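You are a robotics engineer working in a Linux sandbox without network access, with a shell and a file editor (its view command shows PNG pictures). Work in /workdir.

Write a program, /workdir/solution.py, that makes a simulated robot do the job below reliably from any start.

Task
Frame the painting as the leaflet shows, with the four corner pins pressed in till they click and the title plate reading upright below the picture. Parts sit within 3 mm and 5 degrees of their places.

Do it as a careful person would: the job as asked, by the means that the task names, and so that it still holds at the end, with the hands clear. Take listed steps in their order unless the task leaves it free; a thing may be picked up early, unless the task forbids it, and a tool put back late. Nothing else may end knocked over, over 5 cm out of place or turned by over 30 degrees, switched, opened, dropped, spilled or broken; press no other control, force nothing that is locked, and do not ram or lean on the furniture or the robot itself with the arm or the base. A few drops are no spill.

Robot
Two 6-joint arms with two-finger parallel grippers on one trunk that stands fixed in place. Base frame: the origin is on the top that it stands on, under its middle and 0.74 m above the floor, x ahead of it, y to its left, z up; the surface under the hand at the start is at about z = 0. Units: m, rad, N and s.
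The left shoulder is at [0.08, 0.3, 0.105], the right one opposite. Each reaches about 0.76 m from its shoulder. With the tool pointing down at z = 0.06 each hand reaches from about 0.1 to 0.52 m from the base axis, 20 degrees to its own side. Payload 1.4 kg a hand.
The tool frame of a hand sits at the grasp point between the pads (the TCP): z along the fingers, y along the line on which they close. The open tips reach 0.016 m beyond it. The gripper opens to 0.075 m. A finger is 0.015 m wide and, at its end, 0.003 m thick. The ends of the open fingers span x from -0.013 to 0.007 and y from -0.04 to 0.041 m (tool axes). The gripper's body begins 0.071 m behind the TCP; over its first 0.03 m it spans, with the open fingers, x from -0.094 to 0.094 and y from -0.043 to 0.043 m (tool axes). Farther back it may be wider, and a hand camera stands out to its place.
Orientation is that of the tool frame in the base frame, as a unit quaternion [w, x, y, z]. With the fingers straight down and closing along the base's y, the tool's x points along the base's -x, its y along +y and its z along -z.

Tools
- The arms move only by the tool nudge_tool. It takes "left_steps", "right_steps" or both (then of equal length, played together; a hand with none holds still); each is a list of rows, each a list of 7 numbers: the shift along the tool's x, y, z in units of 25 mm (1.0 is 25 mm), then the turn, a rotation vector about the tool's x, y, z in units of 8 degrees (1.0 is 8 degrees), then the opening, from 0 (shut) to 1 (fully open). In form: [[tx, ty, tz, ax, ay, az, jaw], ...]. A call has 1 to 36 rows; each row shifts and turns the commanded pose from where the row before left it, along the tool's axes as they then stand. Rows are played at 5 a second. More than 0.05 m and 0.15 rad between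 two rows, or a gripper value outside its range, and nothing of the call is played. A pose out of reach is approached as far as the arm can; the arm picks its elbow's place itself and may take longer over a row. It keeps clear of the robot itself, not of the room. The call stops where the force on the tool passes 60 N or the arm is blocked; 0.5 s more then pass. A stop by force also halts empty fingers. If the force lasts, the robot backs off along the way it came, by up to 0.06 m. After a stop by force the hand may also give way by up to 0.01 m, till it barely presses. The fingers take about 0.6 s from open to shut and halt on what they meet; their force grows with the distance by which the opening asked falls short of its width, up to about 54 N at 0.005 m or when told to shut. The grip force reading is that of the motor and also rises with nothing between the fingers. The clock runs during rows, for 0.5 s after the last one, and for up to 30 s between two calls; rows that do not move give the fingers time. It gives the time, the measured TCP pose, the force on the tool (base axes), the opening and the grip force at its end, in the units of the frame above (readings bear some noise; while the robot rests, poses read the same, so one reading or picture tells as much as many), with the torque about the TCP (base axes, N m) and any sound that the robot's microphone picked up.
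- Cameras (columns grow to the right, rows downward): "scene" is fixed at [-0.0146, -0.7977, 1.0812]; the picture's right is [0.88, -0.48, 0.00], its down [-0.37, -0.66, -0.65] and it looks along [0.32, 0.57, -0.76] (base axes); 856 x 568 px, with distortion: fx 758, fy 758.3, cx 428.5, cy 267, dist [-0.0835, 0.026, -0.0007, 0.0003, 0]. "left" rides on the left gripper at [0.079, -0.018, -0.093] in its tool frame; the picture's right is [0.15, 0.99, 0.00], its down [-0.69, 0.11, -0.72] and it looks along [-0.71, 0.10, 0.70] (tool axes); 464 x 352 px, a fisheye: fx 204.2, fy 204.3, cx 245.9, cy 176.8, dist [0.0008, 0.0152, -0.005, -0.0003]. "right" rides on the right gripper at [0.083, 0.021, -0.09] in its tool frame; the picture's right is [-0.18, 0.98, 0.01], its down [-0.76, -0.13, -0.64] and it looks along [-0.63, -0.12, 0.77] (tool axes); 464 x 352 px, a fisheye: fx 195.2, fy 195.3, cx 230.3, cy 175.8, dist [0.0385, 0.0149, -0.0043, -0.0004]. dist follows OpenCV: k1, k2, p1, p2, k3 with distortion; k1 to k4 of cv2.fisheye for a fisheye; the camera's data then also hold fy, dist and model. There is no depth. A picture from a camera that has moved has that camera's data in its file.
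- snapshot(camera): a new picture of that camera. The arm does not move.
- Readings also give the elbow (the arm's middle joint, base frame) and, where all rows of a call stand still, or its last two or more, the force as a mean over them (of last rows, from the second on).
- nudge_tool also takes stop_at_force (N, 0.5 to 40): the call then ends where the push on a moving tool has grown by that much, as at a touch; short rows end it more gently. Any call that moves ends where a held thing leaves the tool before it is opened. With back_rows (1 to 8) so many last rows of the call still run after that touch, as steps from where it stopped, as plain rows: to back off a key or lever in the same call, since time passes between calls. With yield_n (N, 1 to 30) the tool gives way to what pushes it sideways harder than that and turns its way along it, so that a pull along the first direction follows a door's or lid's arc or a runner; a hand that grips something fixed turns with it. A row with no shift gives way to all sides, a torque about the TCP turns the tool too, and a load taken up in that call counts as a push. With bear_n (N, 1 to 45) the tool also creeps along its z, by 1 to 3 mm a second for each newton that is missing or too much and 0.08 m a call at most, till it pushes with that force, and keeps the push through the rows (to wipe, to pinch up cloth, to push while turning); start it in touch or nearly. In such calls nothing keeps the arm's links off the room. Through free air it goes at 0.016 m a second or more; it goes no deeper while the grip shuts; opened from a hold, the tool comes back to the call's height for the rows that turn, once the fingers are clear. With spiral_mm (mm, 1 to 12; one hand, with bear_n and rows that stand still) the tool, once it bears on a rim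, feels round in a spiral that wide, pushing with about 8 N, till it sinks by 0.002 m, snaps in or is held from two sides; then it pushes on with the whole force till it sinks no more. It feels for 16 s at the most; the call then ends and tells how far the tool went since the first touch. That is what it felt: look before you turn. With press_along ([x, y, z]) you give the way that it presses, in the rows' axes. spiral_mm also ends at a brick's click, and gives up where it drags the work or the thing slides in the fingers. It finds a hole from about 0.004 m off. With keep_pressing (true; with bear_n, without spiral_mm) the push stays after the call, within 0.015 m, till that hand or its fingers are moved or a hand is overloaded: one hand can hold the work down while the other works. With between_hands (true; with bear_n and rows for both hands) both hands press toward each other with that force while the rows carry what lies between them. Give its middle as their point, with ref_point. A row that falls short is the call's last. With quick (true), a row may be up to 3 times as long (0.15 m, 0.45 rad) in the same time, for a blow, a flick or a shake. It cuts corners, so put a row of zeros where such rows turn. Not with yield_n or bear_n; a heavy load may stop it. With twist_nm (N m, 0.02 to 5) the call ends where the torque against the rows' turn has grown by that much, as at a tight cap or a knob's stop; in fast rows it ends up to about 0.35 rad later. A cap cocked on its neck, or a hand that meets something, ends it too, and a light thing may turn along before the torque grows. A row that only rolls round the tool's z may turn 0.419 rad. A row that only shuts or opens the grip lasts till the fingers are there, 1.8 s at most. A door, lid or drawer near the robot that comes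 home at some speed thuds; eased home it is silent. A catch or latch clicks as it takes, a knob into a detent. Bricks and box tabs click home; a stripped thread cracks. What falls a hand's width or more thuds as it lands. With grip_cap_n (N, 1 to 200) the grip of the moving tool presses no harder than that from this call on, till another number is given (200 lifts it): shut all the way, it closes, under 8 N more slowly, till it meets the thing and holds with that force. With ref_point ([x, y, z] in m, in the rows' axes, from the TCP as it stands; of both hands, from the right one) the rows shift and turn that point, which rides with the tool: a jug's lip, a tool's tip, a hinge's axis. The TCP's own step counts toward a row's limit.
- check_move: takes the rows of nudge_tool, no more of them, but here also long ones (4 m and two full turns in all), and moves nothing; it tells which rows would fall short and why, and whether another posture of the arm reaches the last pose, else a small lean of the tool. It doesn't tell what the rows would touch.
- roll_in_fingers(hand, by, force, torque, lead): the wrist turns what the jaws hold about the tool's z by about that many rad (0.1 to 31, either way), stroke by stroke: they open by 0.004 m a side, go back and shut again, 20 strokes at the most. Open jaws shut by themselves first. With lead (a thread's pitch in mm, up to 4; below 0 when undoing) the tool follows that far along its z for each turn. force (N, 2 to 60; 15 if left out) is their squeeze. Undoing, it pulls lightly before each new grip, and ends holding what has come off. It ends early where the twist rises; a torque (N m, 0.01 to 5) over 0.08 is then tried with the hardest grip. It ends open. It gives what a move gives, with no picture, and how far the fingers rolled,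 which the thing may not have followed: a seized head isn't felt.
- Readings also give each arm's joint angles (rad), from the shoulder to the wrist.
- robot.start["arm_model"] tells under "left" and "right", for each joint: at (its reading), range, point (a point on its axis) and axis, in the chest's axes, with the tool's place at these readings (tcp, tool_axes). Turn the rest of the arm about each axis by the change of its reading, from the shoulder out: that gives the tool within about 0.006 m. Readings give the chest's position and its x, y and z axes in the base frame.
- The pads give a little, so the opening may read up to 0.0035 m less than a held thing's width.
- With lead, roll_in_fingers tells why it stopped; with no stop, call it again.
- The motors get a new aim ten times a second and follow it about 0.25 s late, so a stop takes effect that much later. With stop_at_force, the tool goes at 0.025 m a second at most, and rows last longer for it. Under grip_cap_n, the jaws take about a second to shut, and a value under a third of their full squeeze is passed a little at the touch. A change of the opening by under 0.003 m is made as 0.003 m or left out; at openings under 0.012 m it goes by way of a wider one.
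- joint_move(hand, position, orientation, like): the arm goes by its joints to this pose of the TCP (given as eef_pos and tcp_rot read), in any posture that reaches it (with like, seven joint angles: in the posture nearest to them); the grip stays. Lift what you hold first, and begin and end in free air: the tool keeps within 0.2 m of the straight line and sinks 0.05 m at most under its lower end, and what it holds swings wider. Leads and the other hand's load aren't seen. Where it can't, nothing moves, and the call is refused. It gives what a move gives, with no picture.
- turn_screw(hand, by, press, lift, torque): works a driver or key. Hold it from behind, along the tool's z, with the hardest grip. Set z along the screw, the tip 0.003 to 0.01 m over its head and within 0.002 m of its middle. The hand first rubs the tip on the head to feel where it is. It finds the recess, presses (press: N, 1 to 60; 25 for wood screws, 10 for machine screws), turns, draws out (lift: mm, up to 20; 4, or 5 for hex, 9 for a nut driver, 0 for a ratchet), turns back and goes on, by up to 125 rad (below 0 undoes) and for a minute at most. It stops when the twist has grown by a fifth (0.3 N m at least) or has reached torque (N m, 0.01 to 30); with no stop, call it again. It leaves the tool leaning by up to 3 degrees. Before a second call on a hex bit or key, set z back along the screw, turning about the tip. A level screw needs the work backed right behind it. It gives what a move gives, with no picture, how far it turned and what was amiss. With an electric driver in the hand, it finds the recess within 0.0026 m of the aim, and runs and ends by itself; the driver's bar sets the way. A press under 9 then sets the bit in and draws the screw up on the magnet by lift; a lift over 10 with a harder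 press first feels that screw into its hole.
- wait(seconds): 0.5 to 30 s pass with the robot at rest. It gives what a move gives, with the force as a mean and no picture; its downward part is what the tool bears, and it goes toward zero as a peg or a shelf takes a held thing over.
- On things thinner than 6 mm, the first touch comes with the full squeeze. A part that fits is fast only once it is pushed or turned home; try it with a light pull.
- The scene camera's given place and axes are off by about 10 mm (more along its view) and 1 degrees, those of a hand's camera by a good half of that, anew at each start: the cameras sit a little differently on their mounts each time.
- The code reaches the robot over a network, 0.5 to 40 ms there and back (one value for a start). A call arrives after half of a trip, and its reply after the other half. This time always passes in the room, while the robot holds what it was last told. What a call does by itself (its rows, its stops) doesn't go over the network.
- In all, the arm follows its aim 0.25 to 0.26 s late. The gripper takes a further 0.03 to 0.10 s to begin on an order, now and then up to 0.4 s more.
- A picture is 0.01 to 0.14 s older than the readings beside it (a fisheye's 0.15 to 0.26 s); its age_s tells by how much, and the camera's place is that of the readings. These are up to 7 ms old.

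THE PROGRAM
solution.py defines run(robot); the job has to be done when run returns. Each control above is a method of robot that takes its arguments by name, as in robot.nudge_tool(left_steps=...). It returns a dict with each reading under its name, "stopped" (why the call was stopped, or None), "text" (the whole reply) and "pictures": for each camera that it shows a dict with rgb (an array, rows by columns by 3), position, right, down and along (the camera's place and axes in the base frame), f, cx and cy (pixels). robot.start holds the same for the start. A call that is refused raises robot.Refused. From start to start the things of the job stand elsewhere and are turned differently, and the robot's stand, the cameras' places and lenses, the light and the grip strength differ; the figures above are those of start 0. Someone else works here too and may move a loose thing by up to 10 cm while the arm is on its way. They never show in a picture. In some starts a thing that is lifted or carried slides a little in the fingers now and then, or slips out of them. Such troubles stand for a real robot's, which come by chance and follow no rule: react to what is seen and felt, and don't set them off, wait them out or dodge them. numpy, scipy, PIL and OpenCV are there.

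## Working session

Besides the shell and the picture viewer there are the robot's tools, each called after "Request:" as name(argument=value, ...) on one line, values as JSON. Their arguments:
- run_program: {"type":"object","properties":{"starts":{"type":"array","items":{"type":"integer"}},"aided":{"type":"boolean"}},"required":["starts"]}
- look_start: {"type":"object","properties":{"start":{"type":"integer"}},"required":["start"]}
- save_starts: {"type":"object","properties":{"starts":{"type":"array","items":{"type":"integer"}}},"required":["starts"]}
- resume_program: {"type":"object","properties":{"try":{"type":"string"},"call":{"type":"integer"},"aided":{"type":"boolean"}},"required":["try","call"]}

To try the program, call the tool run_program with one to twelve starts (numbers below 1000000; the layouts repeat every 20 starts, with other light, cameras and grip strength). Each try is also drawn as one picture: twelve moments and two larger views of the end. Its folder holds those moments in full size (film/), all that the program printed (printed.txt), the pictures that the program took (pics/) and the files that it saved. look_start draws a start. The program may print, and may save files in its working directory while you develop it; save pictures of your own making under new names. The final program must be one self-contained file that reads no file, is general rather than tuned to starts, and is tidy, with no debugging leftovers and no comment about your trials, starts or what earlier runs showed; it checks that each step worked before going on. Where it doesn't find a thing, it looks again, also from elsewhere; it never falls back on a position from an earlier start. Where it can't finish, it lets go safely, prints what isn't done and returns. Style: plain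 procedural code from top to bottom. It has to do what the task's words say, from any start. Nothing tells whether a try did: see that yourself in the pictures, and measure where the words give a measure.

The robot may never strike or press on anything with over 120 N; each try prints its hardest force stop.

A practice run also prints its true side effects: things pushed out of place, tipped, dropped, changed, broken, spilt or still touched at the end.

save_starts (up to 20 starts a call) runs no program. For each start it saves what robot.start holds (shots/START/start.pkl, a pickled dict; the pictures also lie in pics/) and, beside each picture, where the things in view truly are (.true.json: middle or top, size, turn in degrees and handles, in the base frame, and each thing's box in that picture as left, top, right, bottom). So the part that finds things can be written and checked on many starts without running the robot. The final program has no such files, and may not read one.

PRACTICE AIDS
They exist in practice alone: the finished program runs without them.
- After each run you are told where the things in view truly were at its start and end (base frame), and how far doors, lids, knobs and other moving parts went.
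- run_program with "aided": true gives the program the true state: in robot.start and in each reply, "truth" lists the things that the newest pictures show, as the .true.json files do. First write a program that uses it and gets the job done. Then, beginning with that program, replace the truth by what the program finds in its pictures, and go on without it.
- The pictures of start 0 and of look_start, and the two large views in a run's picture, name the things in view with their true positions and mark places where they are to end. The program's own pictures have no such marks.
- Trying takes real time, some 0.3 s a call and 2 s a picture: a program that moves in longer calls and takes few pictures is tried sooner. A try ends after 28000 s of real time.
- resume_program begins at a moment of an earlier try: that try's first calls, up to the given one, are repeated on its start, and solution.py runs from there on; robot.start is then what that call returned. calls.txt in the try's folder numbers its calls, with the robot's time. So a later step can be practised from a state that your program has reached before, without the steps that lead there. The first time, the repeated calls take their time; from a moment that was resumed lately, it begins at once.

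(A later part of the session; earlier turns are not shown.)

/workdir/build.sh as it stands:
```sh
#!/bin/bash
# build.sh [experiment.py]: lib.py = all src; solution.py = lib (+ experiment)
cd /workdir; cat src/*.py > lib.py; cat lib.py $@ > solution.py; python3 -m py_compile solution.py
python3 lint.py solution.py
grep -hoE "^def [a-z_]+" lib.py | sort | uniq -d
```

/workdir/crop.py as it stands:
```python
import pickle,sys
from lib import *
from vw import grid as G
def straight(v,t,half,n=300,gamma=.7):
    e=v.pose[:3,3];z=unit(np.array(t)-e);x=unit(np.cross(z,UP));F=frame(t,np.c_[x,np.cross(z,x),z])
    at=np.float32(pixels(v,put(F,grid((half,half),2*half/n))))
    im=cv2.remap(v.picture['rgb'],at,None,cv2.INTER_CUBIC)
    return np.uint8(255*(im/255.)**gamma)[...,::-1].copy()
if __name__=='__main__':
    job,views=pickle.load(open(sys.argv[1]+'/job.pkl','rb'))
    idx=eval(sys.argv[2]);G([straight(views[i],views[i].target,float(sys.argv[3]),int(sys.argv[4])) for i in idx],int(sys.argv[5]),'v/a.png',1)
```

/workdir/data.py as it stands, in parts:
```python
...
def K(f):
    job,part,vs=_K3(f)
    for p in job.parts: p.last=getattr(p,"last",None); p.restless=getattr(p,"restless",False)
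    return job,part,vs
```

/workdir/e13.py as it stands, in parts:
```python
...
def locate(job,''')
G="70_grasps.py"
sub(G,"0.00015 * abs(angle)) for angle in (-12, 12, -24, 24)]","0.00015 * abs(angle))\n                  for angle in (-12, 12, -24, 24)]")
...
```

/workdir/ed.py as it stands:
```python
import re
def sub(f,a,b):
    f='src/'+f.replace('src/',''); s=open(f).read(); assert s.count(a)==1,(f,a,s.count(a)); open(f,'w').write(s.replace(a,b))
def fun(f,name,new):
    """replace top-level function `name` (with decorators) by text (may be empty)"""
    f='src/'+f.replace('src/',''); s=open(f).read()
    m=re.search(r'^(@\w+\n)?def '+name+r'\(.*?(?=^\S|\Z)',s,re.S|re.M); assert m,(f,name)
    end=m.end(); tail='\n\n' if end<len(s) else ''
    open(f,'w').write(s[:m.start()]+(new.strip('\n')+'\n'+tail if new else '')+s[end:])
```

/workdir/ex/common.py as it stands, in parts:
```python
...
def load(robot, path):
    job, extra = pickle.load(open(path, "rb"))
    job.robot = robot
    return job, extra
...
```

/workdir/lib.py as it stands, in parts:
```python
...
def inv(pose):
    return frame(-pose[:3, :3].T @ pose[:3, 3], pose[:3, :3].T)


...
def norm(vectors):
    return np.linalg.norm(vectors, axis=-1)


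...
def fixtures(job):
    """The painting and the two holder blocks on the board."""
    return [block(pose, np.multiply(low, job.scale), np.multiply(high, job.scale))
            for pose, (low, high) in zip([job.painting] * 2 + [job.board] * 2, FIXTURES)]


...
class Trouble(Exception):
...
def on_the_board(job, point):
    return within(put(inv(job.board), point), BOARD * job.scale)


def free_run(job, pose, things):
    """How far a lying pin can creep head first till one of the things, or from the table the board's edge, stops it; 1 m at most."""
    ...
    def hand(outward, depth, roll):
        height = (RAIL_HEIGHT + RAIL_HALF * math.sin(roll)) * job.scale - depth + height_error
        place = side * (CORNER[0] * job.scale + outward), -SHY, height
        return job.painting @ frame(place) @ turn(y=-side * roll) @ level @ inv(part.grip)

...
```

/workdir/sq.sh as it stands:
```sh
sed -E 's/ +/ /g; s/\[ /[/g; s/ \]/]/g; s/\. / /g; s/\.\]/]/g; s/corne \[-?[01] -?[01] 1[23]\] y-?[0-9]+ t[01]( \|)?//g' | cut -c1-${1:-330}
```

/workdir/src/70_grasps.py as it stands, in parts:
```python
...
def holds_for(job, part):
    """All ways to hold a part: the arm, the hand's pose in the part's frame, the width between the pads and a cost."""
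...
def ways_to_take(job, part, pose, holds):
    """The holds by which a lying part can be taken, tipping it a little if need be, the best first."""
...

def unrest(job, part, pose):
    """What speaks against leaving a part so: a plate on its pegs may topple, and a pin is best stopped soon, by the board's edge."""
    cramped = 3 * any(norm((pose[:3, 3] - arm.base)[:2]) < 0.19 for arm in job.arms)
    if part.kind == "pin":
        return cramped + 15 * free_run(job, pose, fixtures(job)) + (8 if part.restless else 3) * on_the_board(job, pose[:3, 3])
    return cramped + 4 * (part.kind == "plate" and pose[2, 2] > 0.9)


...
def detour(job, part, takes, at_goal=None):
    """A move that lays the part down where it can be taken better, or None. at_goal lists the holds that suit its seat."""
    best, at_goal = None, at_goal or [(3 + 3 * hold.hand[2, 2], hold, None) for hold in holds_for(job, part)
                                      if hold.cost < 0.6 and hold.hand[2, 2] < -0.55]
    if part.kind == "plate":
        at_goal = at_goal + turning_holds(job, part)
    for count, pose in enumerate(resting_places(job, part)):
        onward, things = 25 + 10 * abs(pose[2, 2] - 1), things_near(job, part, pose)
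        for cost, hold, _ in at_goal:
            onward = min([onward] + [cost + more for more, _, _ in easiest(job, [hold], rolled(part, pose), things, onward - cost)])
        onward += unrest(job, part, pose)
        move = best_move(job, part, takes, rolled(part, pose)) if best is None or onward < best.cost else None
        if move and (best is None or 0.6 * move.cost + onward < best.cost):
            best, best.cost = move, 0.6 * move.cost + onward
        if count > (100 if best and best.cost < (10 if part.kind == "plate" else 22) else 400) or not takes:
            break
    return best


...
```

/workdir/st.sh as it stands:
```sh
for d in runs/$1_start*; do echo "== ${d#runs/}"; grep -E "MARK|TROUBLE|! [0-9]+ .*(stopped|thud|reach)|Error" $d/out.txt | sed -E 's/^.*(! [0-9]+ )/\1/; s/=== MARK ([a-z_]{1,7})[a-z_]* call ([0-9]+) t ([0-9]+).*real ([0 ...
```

Request:
run_program(starts=[401,402,403,404,405,406,407,408,409,410])

```text
start 401: the program ran to its end; ended at 1587 s after 732 calls; force stops 0; side effects: none; picture: runs/074_start401/film.png
truly, at the start (base frame, m): drilled frame rail middle [0.265, 0.232, 0.004], turned 1.0 degrees; long frame rail middle [0.363, 0.164, 0.004], turned 173.0 degrees; short frame rail middle [0.38, -0.28, 0.004], turned -177.0 degrees; short frame rail middle [0.247, -0.47, 0.004], turned -99.0 degrees; title plate middle [0.271, 0.333, 0.002], turned 152.0 degrees; corner pin middle [0.484, -0.397, 0.004], turned 89.0 degrees; corner pin middle [0.351, -0.36, 0.004], turned 117.0 degrees; corner pin middle [0.516, -0.462, 0.004], turned 100.0 degrees; corner pin middle [0.348, -0.488, 0.004], turned -178.0 degrees; framing board middle [0.371, -0.074, 0.008], turned -87.0 degrees;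 mounted painting middle [0.371, -0.074, 0.002], turned -87.0 degrees; framing leaflet middle [0.634, -0.062, 0.116], turned -87.0 degrees
truly, at the end (base frame, m): drilled frame rail middle [0.275, -0.078, 0.013], turned -88.0 degrees; long frame rail middle [0.466, -0.07, 0.013], turned 92.0 degrees; short frame rail middle [0.366, 0.05, 0.013], turned -178.0 degrees; short frame rail middle [0.375, -0.198, 0.013], turned 2.0 degrees; title plate middle [0.275, -0.078, 0.022], turned -88.0 degrees; corner pin middle [0.47, -0.195, 0.015], turned -145.0 degrees; corner pin middle [0.461, 0.053, 0.015], turned 110.0 degrees; corner pin middle [0.279, -0.202, 0.015], turned 163.0 degrees; corner pin middle [0.27, 0.046, 0.015], turned 157.0 degrees; framing board middle [0.371, -0.074, 0.008], turned -87.0 degrees; mounted painting middle [0.37, -0.074, 0.002], turned -88.0 degrees

start 402: the program ran to its end; ended at 2139 s after 967 calls; force stops 0; side effects: none; picture: runs/074_start402/film.png
truly, at the start (base frame, m): drilled frame rail middle [0.421, 0.276, 0.012], turned 174.0 degrees; long frame rail middle [0.412, 0.228, 0.012], turned 170.0 degrees; short frame rail middle [0.232, -0.174, 0.012], turned -9.0 degrees; short frame rail middle [0.365, -0.277, 0.012], turned 175.0 degrees; title plate middle [0.316, 0.34, 0.011], turned -10.0 degrees; corner pin middle [0.22, -0.387, 0.011], turned 140.0 degrees; corner pin middle [0.42, -0.403, 0.011], turned -23.0 degrees; corner pin middle [0.445, -0.323, 0.011], turned 137.0 degrees; corner pin middle [0.235, -0.348, 0.011], turned 42.0 degrees; framing board middle [0.392, -0.001, 0.015], turned -96.0 degrees; mounted painting middle [0.392, -0.001, 0.009], turned -96.0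 degrees; framing leaflet middle [0.66, -0.031, 0.122], turned -96.0 degrees
truly, at the end (base frame, m): drilled frame rail middle [0.299, 0.01, 0.02], turned 84.0 degrees; long frame rail middle [0.488, -0.011, 0.02], turned 84.0 degrees; short frame rail middle [0.407, 0.122, 0.02], turned -6.0 degrees; short frame rail middle [0.381, -0.122, 0.02], turned 174.0 degrees; title plate middle [0.3, 0.01, 0.029], turned -96.0 degrees; corner pin middle [0.313, 0.133, 0.023], turned -169.0 degrees; corner pin middle [0.502, 0.112, 0.023], turned 28.0 degrees; corner pin middle [0.286, -0.111, 0.023], turned 171.0 degrees; corner pin middle [0.475, -0.132, 0.023], turned 118.0 degrees; framing board middle [0.393, -0.001, 0.015], turned -96.0 degrees; mounted painting middle [0.394, 0.0, 0.009], turned -96.0 degrees

start 403: the program ran to its end; ended at 2031 s after 902 calls; force stops 0; side effects: none; picture: runs/074_start403/film.png
truly, at the start (base frame, m): drilled frame rail middle [0.359, 0.25, 0.008], turned 2.0 degrees; long frame rail middle [0.472, 0.341, 0.008], turned -3.0 degrees; short frame rail middle [0.378, -0.168, 0.008], turned -177.0 degrees; short frame rail middle [0.56, -0.376, 0.004], turned 84.0 degrees; title plate middle [0.441, 0.424, 0.007], turned -17.0 degrees; corner pin middle [0.41, -0.263, 0.007], turned 6.0 degrees; corner pin middle [0.427, -0.352, 0.007], turned -157.0 degrees; corner pin middle [0.294, -0.403, 0.003], turned 112.0 degrees; corner pin middle [0.285, -0.231, 0.007], turned 15.0 degrees; mounted painting middle [0.369, 0.036, 0.005], turned -87.0 degrees; framing board middle [0.369, 0.036, 0.011], turned -87.0 degrees; framing leaflet middle [0.63, 0.066, 0.12], turned -88.0 degrees
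truly, at the end (base frame, m): drilled frame rail middle [0.274, 0.031, 0.016], turned -87.0 degrees; long frame rail middle [0.464, 0.041, 0.016], turned -87.0 degrees; short frame rail middle [0.374, -0.086, 0.016], turned -177.0 degrees; short frame rail middle [0.363, 0.16, 0.016], turned -177.0 degrees; title plate middle [0.273, 0.032, 0.025], turned -88.0 degrees; corner pin middle [0.267, 0.155, 0.019], turned -31.0 degrees; corner pin middle [0.47, -0.081, 0.019], turned -144.0 degrees; corner pin middle [0.28, -0.091, 0.019], turned 135.0 degrees; corner pin middle [0.458, 0.164, 0.019], turned 81.0 degrees; mounted painting middle [0.369, 0.037, 0.005], turned -87.0 degrees; framing board middle [0.369, 0.036, 0.011], turned -87.0 degrees

start 404: the program ran to its end; ended at 1972 s after 850 calls; force stops 0; side effects: none; picture: runs/074_start404/film.png
truly, at the start (base frame, m): drilled frame rail middle [0.346, 0.382, 0.009], turned -179.0 degrees; long frame rail middle [0.274, 0.312, 0.009], turned 2.0 degrees; short frame rail middle [0.316, -0.114, 0.009], turned -179.0 degrees; short frame rail middle [0.506, -0.178, 0.009], turned 19.0 degrees; title plate middle [0.42, 0.47, 0.009], turned 26.0 degrees; corner pin middle [0.367, -0.222, 0.009], turned -17.0 degrees; corner pin middle [0.378, -0.321, 0.005], turned 38.0 degrees; corner pin middle [0.231, -0.335, 0.005], turned -165.0 degrees; corner pin middle [0.506, -0.297, 0.009], turned 13.0 degrees; mounted painting middle [0.355, 0.106, 0.007], turned -87.0 degrees; framing board middle [0.355, 0.106, 0.013], turned -87.0 degrees; framing leaflet middle [0.618, 0.121, 0.122], turned -87.0 degrees
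truly, at the end (base frame, m): drilled frame rail middle [0.259, 0.102, 0.018], turned 94.0 degrees; long frame rail middle [0.453, 0.113, 0.018], turned 93.0 degrees; short frame rail middle [0.364, -0.018, 0.018], turned -176.0 degrees; short frame rail middle [0.349, 0.233, 0.018], turned 3.0 degrees; title plate middle [0.259, 0.101, 0.027], turned -86.0 degrees; corner pin middle [0.445, 0.238, 0.021], turned -150.0 degrees; corner pin middle [0.46, -0.012, 0.021], turned -107.0 degrees; corner pin middle [0.252, 0.227, 0.021], turned -127.0 degrees; corner pin middle [0.267, -0.024, 0.021], turned 92.0 degrees; mounted painting middle [0.356, 0.107, 0.007], turned -87.0 degrees; framing board middle [0.355, 0.106, 0.013], turned -87.0 degrees; framing leaflet middle [0.618, 0.121, 0.122], turned -87.0 degrees

start 405: the program ran to its end; ended at 1937 s after 870 calls; force stops 0; side effects: none; picture: runs/074_start405/film.png
truly, at the start (base frame, m): drilled frame rail middle [0.3, 0.179, 0.003], turned 5.0 degrees; long frame rail middle [0.343, 0.25, 0.003], turned 12.0 degrees; short frame rail middle [0.472, -0.287, 0.003], turned 175.0 degrees; short frame rail middle [0.503, -0.354, 0.003], turned -173.0 degrees; title plate middle [0.289, 0.341, 0.003], turned -109.0 degrees; corner pin middle [0.416, -0.448, 0.003], turned 28.0 degrees; corner pin middle [0.24, -0.372, -0.001], turned -153.0 degrees; corner pin middle [0.544, -0.42, 0.003], turned -90.0 degrees; corner pin middle [0.349, -0.38, 0.003], turned -39.0 degrees; framing board middle [0.379, -0.043, 0.007], turned -84.0 degrees; mounted painting middle [0.379, -0.043, 0.001], turned -84.0 degrees; framing leaflet middle [0.641, -0.017, 0.113], turned -84.0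 degrees
truly, at the end (base frame, m): drilled frame rail middle [0.281, -0.054, 0.012], turned -84.0 degrees; long frame rail middle [0.477, -0.035, 0.012], turned -84.0 degrees; short frame rail middle [0.392, -0.171, 0.012], turned -174.0 degrees; short frame rail middle [0.366, 0.083, 0.012], turned -174.0 degrees; title plate middle [0.28, -0.054, 0.021], turned -84.0 degrees; corner pin middle [0.293, -0.181, 0.015], turned -35.0 degrees; corner pin middle [0.49, -0.161, 0.015], turned -138.0 degrees; corner pin middle [0.268, 0.073, 0.015], turned 139.0 degrees; corner pin middle [0.465, 0.093, 0.015], turned -133.0 degrees; framing board middle [0.379, -0.043, 0.007], turned -84.0 degrees; mounted painting middle [0.379, -0.044, 0.001], turned -84.0 degrees

start 406: the program ran to its end; ended at 3741 s after 1359 calls; force stops 0; side effects: none; picture: runs/074_start406/film.png
truly, at the start (base frame, m): drilled frame rail middle [0.353, 0.298, 0.004], turned 5.0 degrees; long frame rail middle [0.376, 0.23, 0.004], turned -168.0 degrees; short frame rail middle [0.309, -0.257, 0.004], turned 1.0 degrees; short frame rail middle [0.276, -0.416, 0.004], turned -113.0 degrees; title plate middle [0.297, 0.347, 0.004], turned 167.0 degrees; corner pin middle [0.591, -0.433, 0.0], turned -79.0 degrees; corner pin middle [0.662, -0.359, 0.0], turned -3.0 degrees; corner pin middle [0.439, -0.304, 0.004], turned 69.0 degrees; corner pin middle [0.38, -0.319, 0.004], turned 96.0 degrees; mounted painting middle [0.394, -0.005, 0.002], turned -84.0 degrees; framing board middle [0.394, -0.005, 0.008], turned -84.0 degrees; framing leaflet middle [0.657, 0.023, 0.119], turned -84.0 degrees
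truly, at the end (base frame, m): drilled frame rail middle [0.296, -0.018, 0.013], turned -84.0 degrees; long frame rail middle [0.493, 0.004, 0.013], turned 96.0 degrees; short frame rail middle [0.38, 0.12, 0.013], turned 6.0 degrees; short frame rail middle [0.408, -0.134, 0.013], turned 6.0 degrees; title plate middle [0.298, 0.346, 0.004], turned 167.0 degrees; corner pin middle [0.803, -0.4, 0.0], turned -82.0 degrees; corner pin middle [0.71, -0.192, 0.0], turned 178.0 degrees; corner pin middle [0.478, 0.13, 0.016], turned 130.0 degrees; corner pin middle [0.282, 0.108, 0.016], turned 168.0 degrees; framing board middle [0.395, -0.006, 0.008], turned -84.0 degrees; mounted painting middle [0.394, -0.007, 0.002], turned -84.0 degrees
Stopped: the corner pin lies where no hand can get at it. Not in place: title plate, corner pin, corner pin.

start 407: the program ran to its end; ended at 1622 s after 735 calls; force stops 0; side effects: none; picture: runs/074_start407/film.png
truly, at the start (base frame, m): drilled frame rail middle [0.28, 0.37, 0.01], turned -2.0 degrees; long frame rail middle [0.29, 0.299, 0.01], turned 9.0 degrees; short frame rail middle [0.247, -0.155, 0.01], turned -170.0 degrees; short frame rail middle [0.321, -0.224, 0.01], turned -174.0 degrees; title plate middle [0.319, 0.476, 0.01], turned 31.0 degrees; corner pin middle [0.467, -0.171, 0.009], turned 108.0 degrees; corner pin middle [0.534, -0.27, 0.006], turned 144.0 degrees; corner pin middle [0.507, -0.341, 0.006], turned 159.0 degrees; corner pin middle [0.467, -0.368, 0.006], turned 72.0 degrees; framing leaflet middle [0.565, 0.081, 0.122], turned -86.0 degrees; mounted painting middle [0.303, 0.062, 0.008], turned -86.0 degrees; framing board middle [0.303, 0.062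, 0.014], turned -86.0 degrees
truly, at the end (base frame, m): drilled frame rail middle [0.202, 0.055, 0.019], turned -86.0 degrees; long frame rail middle [0.404, 0.07, 0.019], turned -86.0 degrees; short frame rail middle [0.293, 0.193, 0.019], turned 4.0 degrees; short frame rail middle [0.313, -0.068, 0.019], turned -176.0 degrees; title plate middle [0.201, 0.055, 0.028], turned -85.0 degrees; corner pin middle [0.414, -0.061, 0.022], turned -14.0 degrees; corner pin middle [0.211, -0.076, 0.022], turned 5.0 degrees; corner pin middle [0.394, 0.201, 0.022], turned 88.0 degrees; corner pin middle [0.192, 0.186, 0.022], turned -103.0 degrees; mounted painting middle [0.303, 0.062, 0.008], turned -86.0 degrees; framing board middle [0.302, 0.062, 0.014], turned -86.0 degrees; framing leaflet middle [0.568, 0.08, 0.122], turned -86.0 degrees

start 408: the program ran to its end; ended at 2446 s after 1078 calls; force stops 0; side effects: none; picture: runs/074_start408/film.png
truly, at the start (base frame, m): drilled frame rail middle [0.438, 0.261, 0.007], turned 166.0 degrees; long frame rail middle [0.42, 0.204, 0.007], turned 174.0 degrees; short frame rail middle [0.379, -0.212, 0.007], turned 174.0 degrees; short frame rail middle [0.404, -0.303, 0.007], turned -177.0 degrees; title plate middle [0.505, 0.346, 0.006], turned 128.0 degrees; corner pin middle [0.28, -0.405, 0.006], turned -50.0 degrees; corner pin middle [0.456, -0.178, 0.006], turned 10.0 degrees; corner pin middle [0.207, -0.231, 0.003], turned 48.0 degrees; corner pin middle [0.427, -0.468, 0.003], turned -74.0 degrees; framing board middle [0.399, -0.009, 0.011], turned -96.0 degrees; mounted painting middle [0.399, -0.009, 0.005], turned -96.0 degrees; framing leaflet middle [0.661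, -0.035, 0.119], turned -96.0 degrees
truly, at the end (base frame, m): drilled frame rail middle [0.306, 0.001, 0.015], turned 83.0 degrees; long frame rail middle [0.496, -0.02, 0.015], turned 83.0 degrees; short frame rail middle [0.387, -0.132, 0.015], turned 174.0 degrees; short frame rail middle [0.415, 0.113, 0.015], turned 174.0 degrees; title plate middle [0.306, 0.001, 0.024], turned -96.0 degrees; corner pin middle [0.51, 0.102, 0.018], turned 139.0 degrees; corner pin middle [0.292, -0.121, 0.018], turned 123.0 degrees; corner pin middle [0.32, 0.124, 0.018], turned 139.0 degrees; corner pin middle [0.482, -0.143, 0.018], turned -109.0 degrees; framing board middle [0.401, -0.009, 0.011], turned -96.0 degrees; mounted painting middle [0.401, -0.01, 0.005], turned -97.0 degrees

start 409: the program ran to its end; ended at 1635 s after 731 calls; force stops 0; side effects: none; picture: runs/074_start409/film.png
truly, at the start (base frame, m): drilled frame rail middle [0.383, 0.301, 0.01], turned 170.0 degrees; long frame rail middle [0.389, 0.21, 0.01], turned 177.0 degrees; short frame rail middle [0.369, -0.232, 0.01], turned 177.0 degrees; short frame rail middle [0.46, -0.347, 0.01], turned -179.0 degrees; title plate middle [0.435, 0.359, 0.012], turned -18.0 degrees; corner pin middle [0.378, -0.42, 0.009], turned -75.0 degrees; corner pin middle [0.233, -0.378, 0.009], turned -103.0 degrees; corner pin middle [0.576, -0.422, 0.006], turned -172.0 degrees; corner pin middle [0.256, -0.189, 0.009], turned -94.0 degrees; framing board middle [0.379, -0.016, 0.014], turned -93.0 degrees; mounted painting middle [0.379, -0.016, 0.007], turned -93.0 degrees; framing leaflet middle [0.642, -0.028, 0.125], turned -93.0 degrees
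truly, at the end (base frame, m): drilled frame rail middle [0.279, -0.01, 0.019], turned 88.0 degrees; long frame rail middle [0.481, -0.019, 0.019], turned 88.0 degrees; short frame rail middle [0.374, -0.145, 0.019], turned 178.0 degrees; short frame rail middle [0.385, 0.116, 0.019], turned 178.0 degrees; title plate middle [0.279, -0.011, 0.028], turned -92.0 degrees; corner pin middle [0.273, -0.141, 0.022], turned -121.0 degrees; corner pin middle [0.475, -0.149, 0.022], turned -93.0 degrees; corner pin middle [0.284, 0.12, 0.022], turned -171.0 degrees; corner pin middle [0.486, 0.111, 0.022], turned 76.0 degrees; framing board middle [0.379, -0.016, 0.014], turned -93.0 degrees; mounted painting middle [0.379, -0.015, 0.007], turned -92.0 degrees

start 410: the program ran to its end; ended at 2004 s after 852 calls; force stops 0; side effects: none; picture: runs/074_start410/film.png
truly, at the start (base frame, m): drilled frame rail middle [0.379, 0.231, 0.012], turned -4.0 degrees; long frame rail middle [0.384, 0.15, 0.012], turned 179.0 degrees; short frame rail middle [0.379, -0.274, 0.012], turned 179.0 degrees; short frame rail middle [0.46, -0.504, 0.011], turned -153.0 degrees; title plate middle [0.458, 0.263, 0.011], turned 4.0 degrees; corner pin middle [0.461, -0.379, 0.011], turned -68.0 degrees; corner pin middle [0.211, -0.116, 0.008], turned -1.0 degrees; corner pin middle [0.154, -0.148, 0.008], turned 170.0 degrees; corner pin middle [0.282, -0.497, 0.008], turned -50.0 degrees; framing board middle [0.381, -0.066, 0.016], turned -91.0 degrees; mounted painting middle [0.381, -0.066, 0.01], turned -91.0 degrees; framing leaflet middle [0.646, -0.07, 0.13], turned -91.0 degrees
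truly, at the end (base frame, m): drilled frame rail middle [0.286, -0.064, 0.02], turned -90.0 degrees; long frame rail middle [0.48, -0.066, 0.02], turned -90.0 degrees; short frame rail middle [0.384, 0.06, 0.02], turned 179.0 degrees; short frame rail middle [0.382, -0.19, 0.02], turned 179.0 degrees; title plate middle [0.287, -0.064, 0.029], turned -91.0 degrees; corner pin middle [0.287, 0.06, 0.023], turned -150.0 degrees; corner pin middle [0.48, 0.059, 0.023], turned 131.0 degrees; corner pin middle [0.285, -0.19, 0.023], turned -41.0 degrees; corner pin middle [0.479, -0.191, 0.023], turned 100.0 degrees; framing board middle [0.382, -0.066, 0.016], turned -91.0 degrees; mounted painting middle [0.383, -0.065, 0.01], turned -90.0 degrees
```

```bash
cd /workdir && cp -r src src_074 && bash st.sh 074
```

```text
== 074_start401
calibra@43;survey@64;tidy_up@73;sort_lo@78;build_f@336;set_pin@417;set_pin@518;set_pin@591;set_pin@681;set_pla@729;withdra@732;
t 1586.7 real 1765 cpu 161
== 074_start402
calibra@43;survey@67;tidy_up@130;sort_lo@135;build_f@416;set_pin@520;set_pin@643;! 668 (right hand): the held thing left the tool;T:corner pin slipped out of the fingers;set_pin@668;set_pin@767;set_pin@859;set_pla@964;withdra@967;
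t 2139.2 real 2142 cpu 257
== 074_start403
calibra@43;survey@65;tidy_up@119;sort_lo@124;build_f@438;set_pin@514;set_pin@616;set_pin@690;set_pin@854;set_pla@899;withdra@902;
t 2031.1 real 2032 cpu 223
== 074_start404
calibra@43;survey@64;! 113 (right hand): the held thing left the tool;tidy_up@149;sort_lo@155;! 235 (left hand): the held thing left the tool;build_f@477;set_pin@564;set_pin@660;set_pin@726;set_pin@789;set_pla@847;withdra@850;
t 1972.3 real 1874 cpu 258
== 074_start405
calibra@43;survey@66;tidy_up@98;sort_lo@103;build_f@430;set_pin@557;set_pin@650;! 667 (right hand): the held thing left the tool;T:corner pin slipped out of the fingers;set_pin@667;set_pin@760;set_pin@821;set_pla@867;withdra@870;
t 1937.1 real 1843 cpu 212
== 074_start406
calibra@43;survey@64;tidy_up@81;sort_lo@86;build_f@421;set_pin@553;set_pin@819;T:corner pin lies where no hand can get at it;set_pin@877;T:corner pin lies where no hand can get at it;set_pin@918;T:corner pin lies where no hand can get at it;set_pin@939;T:corner pin lies where no hand can get at it;set_pin@952;T:corner pin lies where no hand can get at it;set_pin@996;T:corner pin lies where no hand can get at it;set_pin@1009;T:corner pin lies where no hand can get at it;set_pin@1029;T:corner pin lies where no hand can get at it;set_pin@1059;T:corner pin lies where no hand can get at it;set_pin@1072;T:corner pin lies where no hand can get at it;set_pin@1127;T:corner pin lies where no hand can get at it;set_pin@1141;T:corner pin lies where no hand can get at it;set_pin@1203;T:corner pin lies where no hand can get at it;set_pin@1287;T:corner pin lies where no hand can get at it;set_pin@1311;T:corner pin lies where no hand can get at it;set_pin@1356;withdra@1359;
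t 3740.6 real 3186 cpu 659
Stopped: the corner pin lies where no hand can get at it. Not in place: title plate, corner pin, corner pin.
== 074_start407
calibra@43;survey@66;tidy_up@124;sort_lo@129;build_f@351;set_pin@442;set_pin@536;set_pin@602;set_pin@687;set_pla@732;withdra@735;
t 1622.1 real 1700 cpu 189
== 074_start408
calibra@43;survey@64;tidy_up@141;sort_lo@147;build_f@416;set_pin@510;set_pin@689;set_pin@813;set_pin@1003;set_pla@1075;withdra@1078;
t 2446.4 real 2456 cpu 276
== 074_start409
calibra@43;survey@66;tidy_up@139;sort_lo@144;build_f@368;set_pin@439;set_pin@534;set_pin@630;set_pin@686;set_pla@728;withdra@731;
t 1634.9 real 1642 cpu 176
== 074_start410
calibra@43;survey@64;tidy_up@135;sort_lo@139;build_f@440;set_pin@514;set_pin@613;set_pin@713;set_pin@804;set_pla@849;withdra@852;
t 2003.5 real 1999 cpu 220
```

```bash
cd /workdir; ls -d src_0*; grep -n "pin\|creep\|MARK" runs/074_start406/out.txt | sed -n 1,64p | bash sq.sh 110
```

```text
src_051
src_055
src_061
src_067
src_070
src_072
src_074
2:=== MARK calibrate call 43 t 88.0 real 105 cpu 15
3:=== MARK survey call 64 t 139.1 real 204 cpu 35
4: creep [-0.1 -0.2 -0.1] 4.6 7
5:clear corner pin [0.213 0.296 -0.005] False [] None
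6:clear corner pin [0.435 0.373 -0.005] False [] None
7:=== MARK tidy_up call 81 t 203.4 real 254 cpu 41
9:=== MARK sort_long_rails call 86 t 216.6 real 266 cpu 43
10: not at its place corner pin 0.0
11:clear corner pin [0.436 0.37 -0.005] False [] None
18: creep [0.2 -0.1 -0.1] 4.6 31
19: creep [-0.1 -0.1 0] 4.7 24
20: not at its place corner pin 0.0
21:clear corner pin [0.435 0.37 -0.005] False [] None
28: not at its place corner pin 0.0
29: not at its place corner pin 0.1
30: not at its place corner pin 0.0
31: not at its place corner pin 0.34
32: creep [-0.8 -0.1 0.1] 6.5 12
33:clear corner pin [0.431 0.372 -0.005] False [] None
34: not at its place corner pin 0.0
44:clear corner pin [0.434 0.371 -0.005] False [] None
45:clear corner pin [0.213 0.298 -0.005] False [] None
58:=== MARK build_frame call 421 t 1057.2 real 977 cpu 151
59:clear corner pin [0.434 0.371 -0.005] False [] None
60:clear corner pin [0.21 0.295 -0.005] False [] None
61:plan corner pin [0.334 -0.031 -0.001] (13.0, False)
62:take corner pin right score 0.9 [0.09 -1.38 0.07] [-0.83 0.05 1.62] cost 13.0 [0.15 -0.43 -0.89]
65: creep [-0.3 -0.1 -0.1] 4.4 1
66:plan corner pin [0.524 -0.187 -0.005] (5.3, True)
67:take corner pin right score 0.9 [-1.41 -1.46 -1.08] [1.35 0.05 -1.85] cost 5.3 [-0.18 -0.56 -0.81]
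74: seat corner pin 0.92 [0.37 -0.8 4.5] [2.19 0.29 0.01]
77:=== MARK set_pin call 553 t 1350.7 real 1304 cpu 180
78: not at its place corner pin 0.0
79: not at its place corner pin 0.0
80: creep [2 -0.7 -0.3] 4.3 3
81:clear corner pin [0.437 0.371 -0.005] False [] None
82: not at its place corner pin 0.0
83: not at its place corner pin 0.0
84:plan corner pin [0.333 0.005 -0.001] (13.9, False)
85:take corner pin right score 0.85 [1.73 -0.01 0.32] [0.11 -0.03 0.72] cost 13.9 [-0.04 -0.15 -0.99]
88: creep [9.3 8 0.5] 4.6 20
89: not at its place corner pin 0.0
90: not at its place corner pin -0.37
91: creep [-3.5 43.8 0.1] 8.4 35
92: not at its place corner pin 0.0
93: not at its place corner pin -0.56
94: not at its place corner pin 0.14
95: creep [0.5 0.4 -0] 4.7 13
96:plan corner pin [-0.458 -0.113 -0.005] (9.2, False)
97:take corner pin left score 0.84 [-1.46 2.62 -0.15] [0 0.01 0.41] cost 9.2 [0 0 -1]
100: creep [0.1 0.1 0] 4.4 1
101:plan corner pin [-0.076 -0.189 -0.005] (6.8, True)
102:take corner pin left score 0.86 [0.29 -1.15 0.43] [1.03 0.09 1.41] cost 6.8 [-0.3 -0.5 -0.81]
109: seat corner pin 0.91 [-0.83 -0.69 3.65] [2.89 -1.75 -0]
111: seat corner pin 0.91 [0.38 -0.86 3.28] [1.98 1 0.02]
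113: seat corner pin 0.92 [0.04 -1.19 5.14] [3.09 0.38 0]
116:=== MARK set_pin call 819 t 1979.7 real 1989 cpu 273
117: not at its place corner pin 0.0
118: not at its place corner pin 0.86
119:clear corner pin [0.441 0.371 -0.005] False [] None
120: not at its place corner pin 0.0
121: creep [-0.2 0.1 0.2] 4.7 7
122:plan corner pin [0.445 0.371 -0.005] None
123:TROUBLE the corner pin lies where no hand can get at it
```

View /workdir/runs/074_start406/pics/000_scene.png

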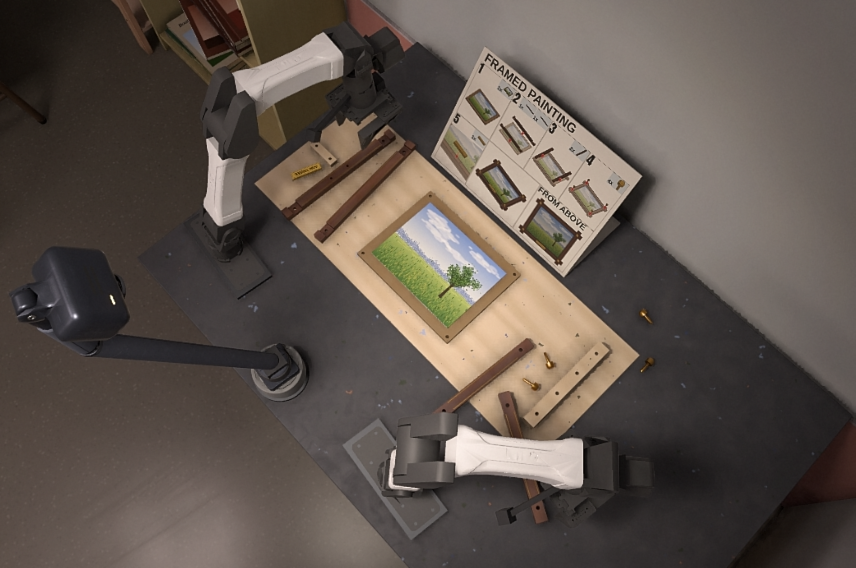

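```bash
cd /workdir && cat > t97.py <<'E'
from data import *
import sys
for run in sorted(sum((glob.glob(f"runs/{r}_start*") for r in sys.argv[1:]),[])):
    tr={}
    for f in sorted(glob.glob(run+"/k*.pkl"))+[]:
        try: job,_=pickle.load(open(f,'rb'))
        except Exception: continue
        for i,p in enumerate(job.parts):
            if p.kind!="pin": continue
            L=tr.setdefault(i,[])
            if p.grip is not None or p.seat is not None:
                if L and L[-1] is not None: L.append(None)
            elif p.pose is not None:
                q=inv(job.board)@p.pose
                e=(q[0,3],q[1,3],np.degrees(math.atan2(q[1,2],q[0,2])),job.time,job.scale,getattr(p,"restless",0))
                if not L or L[-1] is None or norm(np.subtract(e[:2],L[-1][0][:2]))>.004: L.append([e,job.time])
                else: L[-1][1]=job.time
    for i,L in tr.items():
        seg=[];segs=[]
        for e in L+[None]:
            if e is None: segs.append(seg); seg=[]
            else: seg.append(e)
        for seg in segs[1:]:
            if len(seg)>1 and norm(np.subtract(seg[0][0][:2],seg[-1][0][:2]))>.012 and seg[-1][1]-seg[0][0][3]>20:
                seg=seg if len(seg)<5 else seg[:1]+seg[2:4]+seg[-1:]
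                print(run[5:].replace("_start","/")," > ".join(f"{e[0]*1000:.0f},{e[1]*1000:.0f} a{e[2]:.0f} t{e[3]-seg[0][0][3]:.0f}" for e,_ in seg),f"..{seg[-1][1]-seg[0][0][3]:.0f}")
E
python3 t97.py 068 069 070 072 074
```

```text
069/211 477,7 a-174 t0 > 473,6 a-177 t4 > 425,3 a-175 t174 > 443,4 a-175 t178 ..214
069/212 -95,-196 a56 t0 > -66,-150 a56 t15 > -69,-159 a57 t20 > 449,138 a-174 t94 ..129
069/212 21,-194 a143 t0 > 3,-180 a141 t5 > -14,-167 a142 t11 > -7,-174 a142 t35 ..35
069/212 -75,-201 a44 t0 > -47,-177 a43 t12 > 74,-64 a43 t55 > -462,-27 a-115 t140 ..262
069/213 461,116 a-177 t0 > 433,115 a-177 t10 > 285,108 a-177 t142 > 422,157 a172 t248 ..248
069/213 110,-187 a140 t0 > 71,-157 a141 t11 > 67,-155 a144 t16 > 79,-164 a142 t28 ..28
069/213 146,-195 a52 t0 > 158,-189 a51 t5 > 167,-178 a54 t14 ..35
069/213 468,108 a173 t0 > 441,112 a173 t8 > 309,129 a173 t83 > 420,114 a-177 t383 ..525
069/213 134,-206 a117 t0 > 130,-198 a116 t5 > 123,-184 a117 t50 > 76,-167 a118 t59 ..129
070/216 136,-189 a137 t0 > 109,-165 a137 t9 > 106,-161 a136 t14 > 116,-171 a136 t24 ..24
070/216 -48,-202 a117 t0 > -59,-180 a115 t12 > -127,-37 a115 t84 > -60,-175 a118 t101 ..165
070/216 -63,-201 a52 t0 > -40,-171 a54 t9 > -38,-166 a52 t13 > -46,-177 a47 t30 ..30
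070/216 480,-138 a177 t0 > 445,-135 a179 t16 > 449,-137 a179 t42 > 445,-130 a180 t377 ..409
070/222 10,-191 a55 t0 > 29,-176 a54 t16 > 29,-171 a52 t100 > 132,-164 a35 t124 ..250
070/222 93,-193 a36 t0 > 113,-178 a34 t15 > 213,-112 a32 t55 > 35,-166 a56 t111 ..287
072/303 48,-196 a144 t0 > 23,-181 a142 t17 > -25,-145 a142 t29 > -7,-165 a143 t121 ..238
072/303 93,-185 a146 t0 > 72,-299 a-46 t129 > 77,-304 a-46 t156 > -357,103 a-41 t8078 ..8078
072/303 449,-30 a-167 t0 > 429,-35 a-168 t9 > 308,-64 a-168 t106 > 306,-143 a-85 t116 ..171
072/303 32,-187 a149 t0 > -13,-161 a151 t15 > -19,-158 a148 t19 > -10,-162 a148 t38 ..38
072/303 177,-193 a77 t0 > 179,-182 a77 t5 > 185,-156 a78 t12 > 184,-167 a79 t24 ..24
072/305 471,-129 a-170 t0 > 452,-130 a-171 t13 > 412,-134 a-171 t29 > 436,-137 a-171 t906 ..1135
072/307 525,66 a153 t0 > 501,21 a152 t10 ..1332
072/309 -102,-210 a121 t0 > -24,-281 a-125 t27 > -28,-277 a-131 t39 > -18,-288 a166 t739 ..788
072/310 21,-201 a135 t0 > 8,-188 a136 t18 > -92,-91 a136 t95 > -15,-165 a135 t103 ..145
072/310 -113,-187 a135 t0 > -129,-172 a134 t9 > -203,-95 a134 t75 > -134,-170 a137 t125 ..125
072/310 -82,-191 a129 t0 > -93,-175 a128 t15 > -179,-58 a127 t131 > -104,-170 a128 t182 ..182
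072/310 15,-199 a44 t0 > 33,-184 a43 t18 > 108,-111 a43 t116 > 146,-3 a-156 t1354 ..1529
072/310 -183,-191 a114 t0 > -186,-177 a112 t9 > -191,-172 a113 t13 > -189,-168 a114 t48 ..56
072/312 468,93 a160 t0 > 468,94 a161 t518 > 469,90 a160 t1059 > 158,107 a27 t1339 ..1358
072/320 -93,-193 a57 t0 > -88,-181 a56 t12 > -47,-127 a56 t250 > -74,-169 a57 t259 ..280
072/320 456,82 a-179 t0 > 447,83 a-177 t5 > 402,80 a-177 t89 > 433,41 a178 t96 ..789
074/402 112,-189 a145 t0 > 77,-167 a146 t30 > 72,-163 a142 t35 > 40,-161 a146 t59 ..90
074/402 -117,-187 a142 t0 > -131,-177 a142 t8 > -137,-172 a143 t13 > -154,-164 a149 t79 ..79
074/402 458,112 a165 t0 > 462,120 a165 t293 > 461,116 a165 t392 > 147,-74 a-95 t1543 ..1543
074/404 462,-92 a-150 t0 > 446,-104 a-150 t8 > 447,-99 a-150 t24 > 428,-115 a-159 t1347 ..1373
074/404 76,-185 a136 t0 > 70,-169 a141 t10 > 72,-174 a142 t21 > 52,-165 a134 t209 ..281
074/404 127,-207 a43 t0 > 138,-197 a43 t18 > 204,-136 a43 t64 > 325,-22 a-111 t179 ..179
074/404 473,84 a162 t0 > 470,86 a160 t4 > 428,123 a162 t150 ..840
074/405 471,-133 a-170 t0 > 469,-132 a-170 t504 > 332,-146 a97 t1287 > 330,-151 a98 t1297 ..1309
074/406 -113,-203 a121 t0 > -149,-150 a123 t16 > -181,-166 a123 t25 > -460,-114 a123 t91 ..107
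074/408 53,-189 a47 t0 > 39,-211 a96 t1423 ..1453
074/408 112,-201 a152 t0 > 98,-193 a153 t9 > 93,-190 a150 t14 > 68,-176 a152 t67 ..67
074/410 -7,-214 a142 t0 > -19,-203 a142 t20 > -123,-118 a141 t133 > -66,-167 a141 t141 ..185
```

```bash
cd /workdir && python3 - <<'E'
from ed import *
fun("70_grasps.py","unrest",'''
def unrest(job, part, pose, for_long):
    """What speaks against leaving a part so.

    A plate on its pegs may topple. A pin is best stopped soon, by the board's edge, and may roll along what it meets at a slant.
    """
    cramped = 3 * any(norm((pose[:3, 3] - arm.base)[:2]) < 0.19 for arm in job.arms)
    if part.kind != "pin":
        return cramped + 4 * (part.kind == "plate" and pose[2, 2] > 0.9)
    slant = abs(np.prod(pose[:3, 2] @ job.board[:3, :2])) * (16 if for_long else 1)
    return cramped + slant + 15 * free_run(job, pose, fixtures(job)) + (8 if part.restless else 3) * on_the_board(job, pose[:3, 3])
''')
sub("70_grasps.py","""    best, at_goal = None, at_goal or [(3 + 3 * hold.hand[2, 2], hold, None) for hold in holds_for(job, part)
                                      if hold.cost < 0.6 and hold.hand[2, 2] < -0.55]
""","""    best, for_long = None, at_goal is None
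    at_goal = at_goal or [(3 + 3 * hold.hand[2, 2], hold, None) for hold in holds_for(job, part)
                          if hold.cost < 0.6 and hold.hand[2, 2] < -0.55]
""")
sub("70_grasps.py","unrest(job, part, pose)\n","unrest(job, part, pose, for_long)\n")
E
./build.sh ex/common.py ex/full.py; cat > t98.py <<'E'
from data import *
for run,m in (("074_start408","m64"),("074_start410","m64"),("074_start404","m64")):
    job,_=pickle.load(open(f"runs/{run}/{m}.pkl",'rb'))
    for part in job.parts:
        if part.kind=="pin" and part.pose is not None:
            mv=detour(job,part,ways_to_take(job,part,part.pose,holds_for(job,part)))
            if mv: q=inv(job.board)@mv.goal; print(q[:2,3],round(np.degrees(math.atan2(q[1,2],q[0,2]))),round(mv.cost,1),end="; ")
    print()
E
python3 t98.py
```

```text
[0.525 0.092] -179 8.6; [0.542 0.1  ] -179 11.2; [ 0.53  -0.098] -177 9.6; [ 0.545 -0.015] -179 7.6; 
[-0.115 -0.223] 82 10.8; [0.552 0.017] 179 7.7; [ 0.016 -0.224] 93 9.1; [ 0.54 -0.08] 178 7.9; 
[0.518 0.119] -179 12.2; [0.523 0.073] -179 8.6; [0.553 0.039] 180 7.6; [0.469 0.112] 177 7.0; 
```

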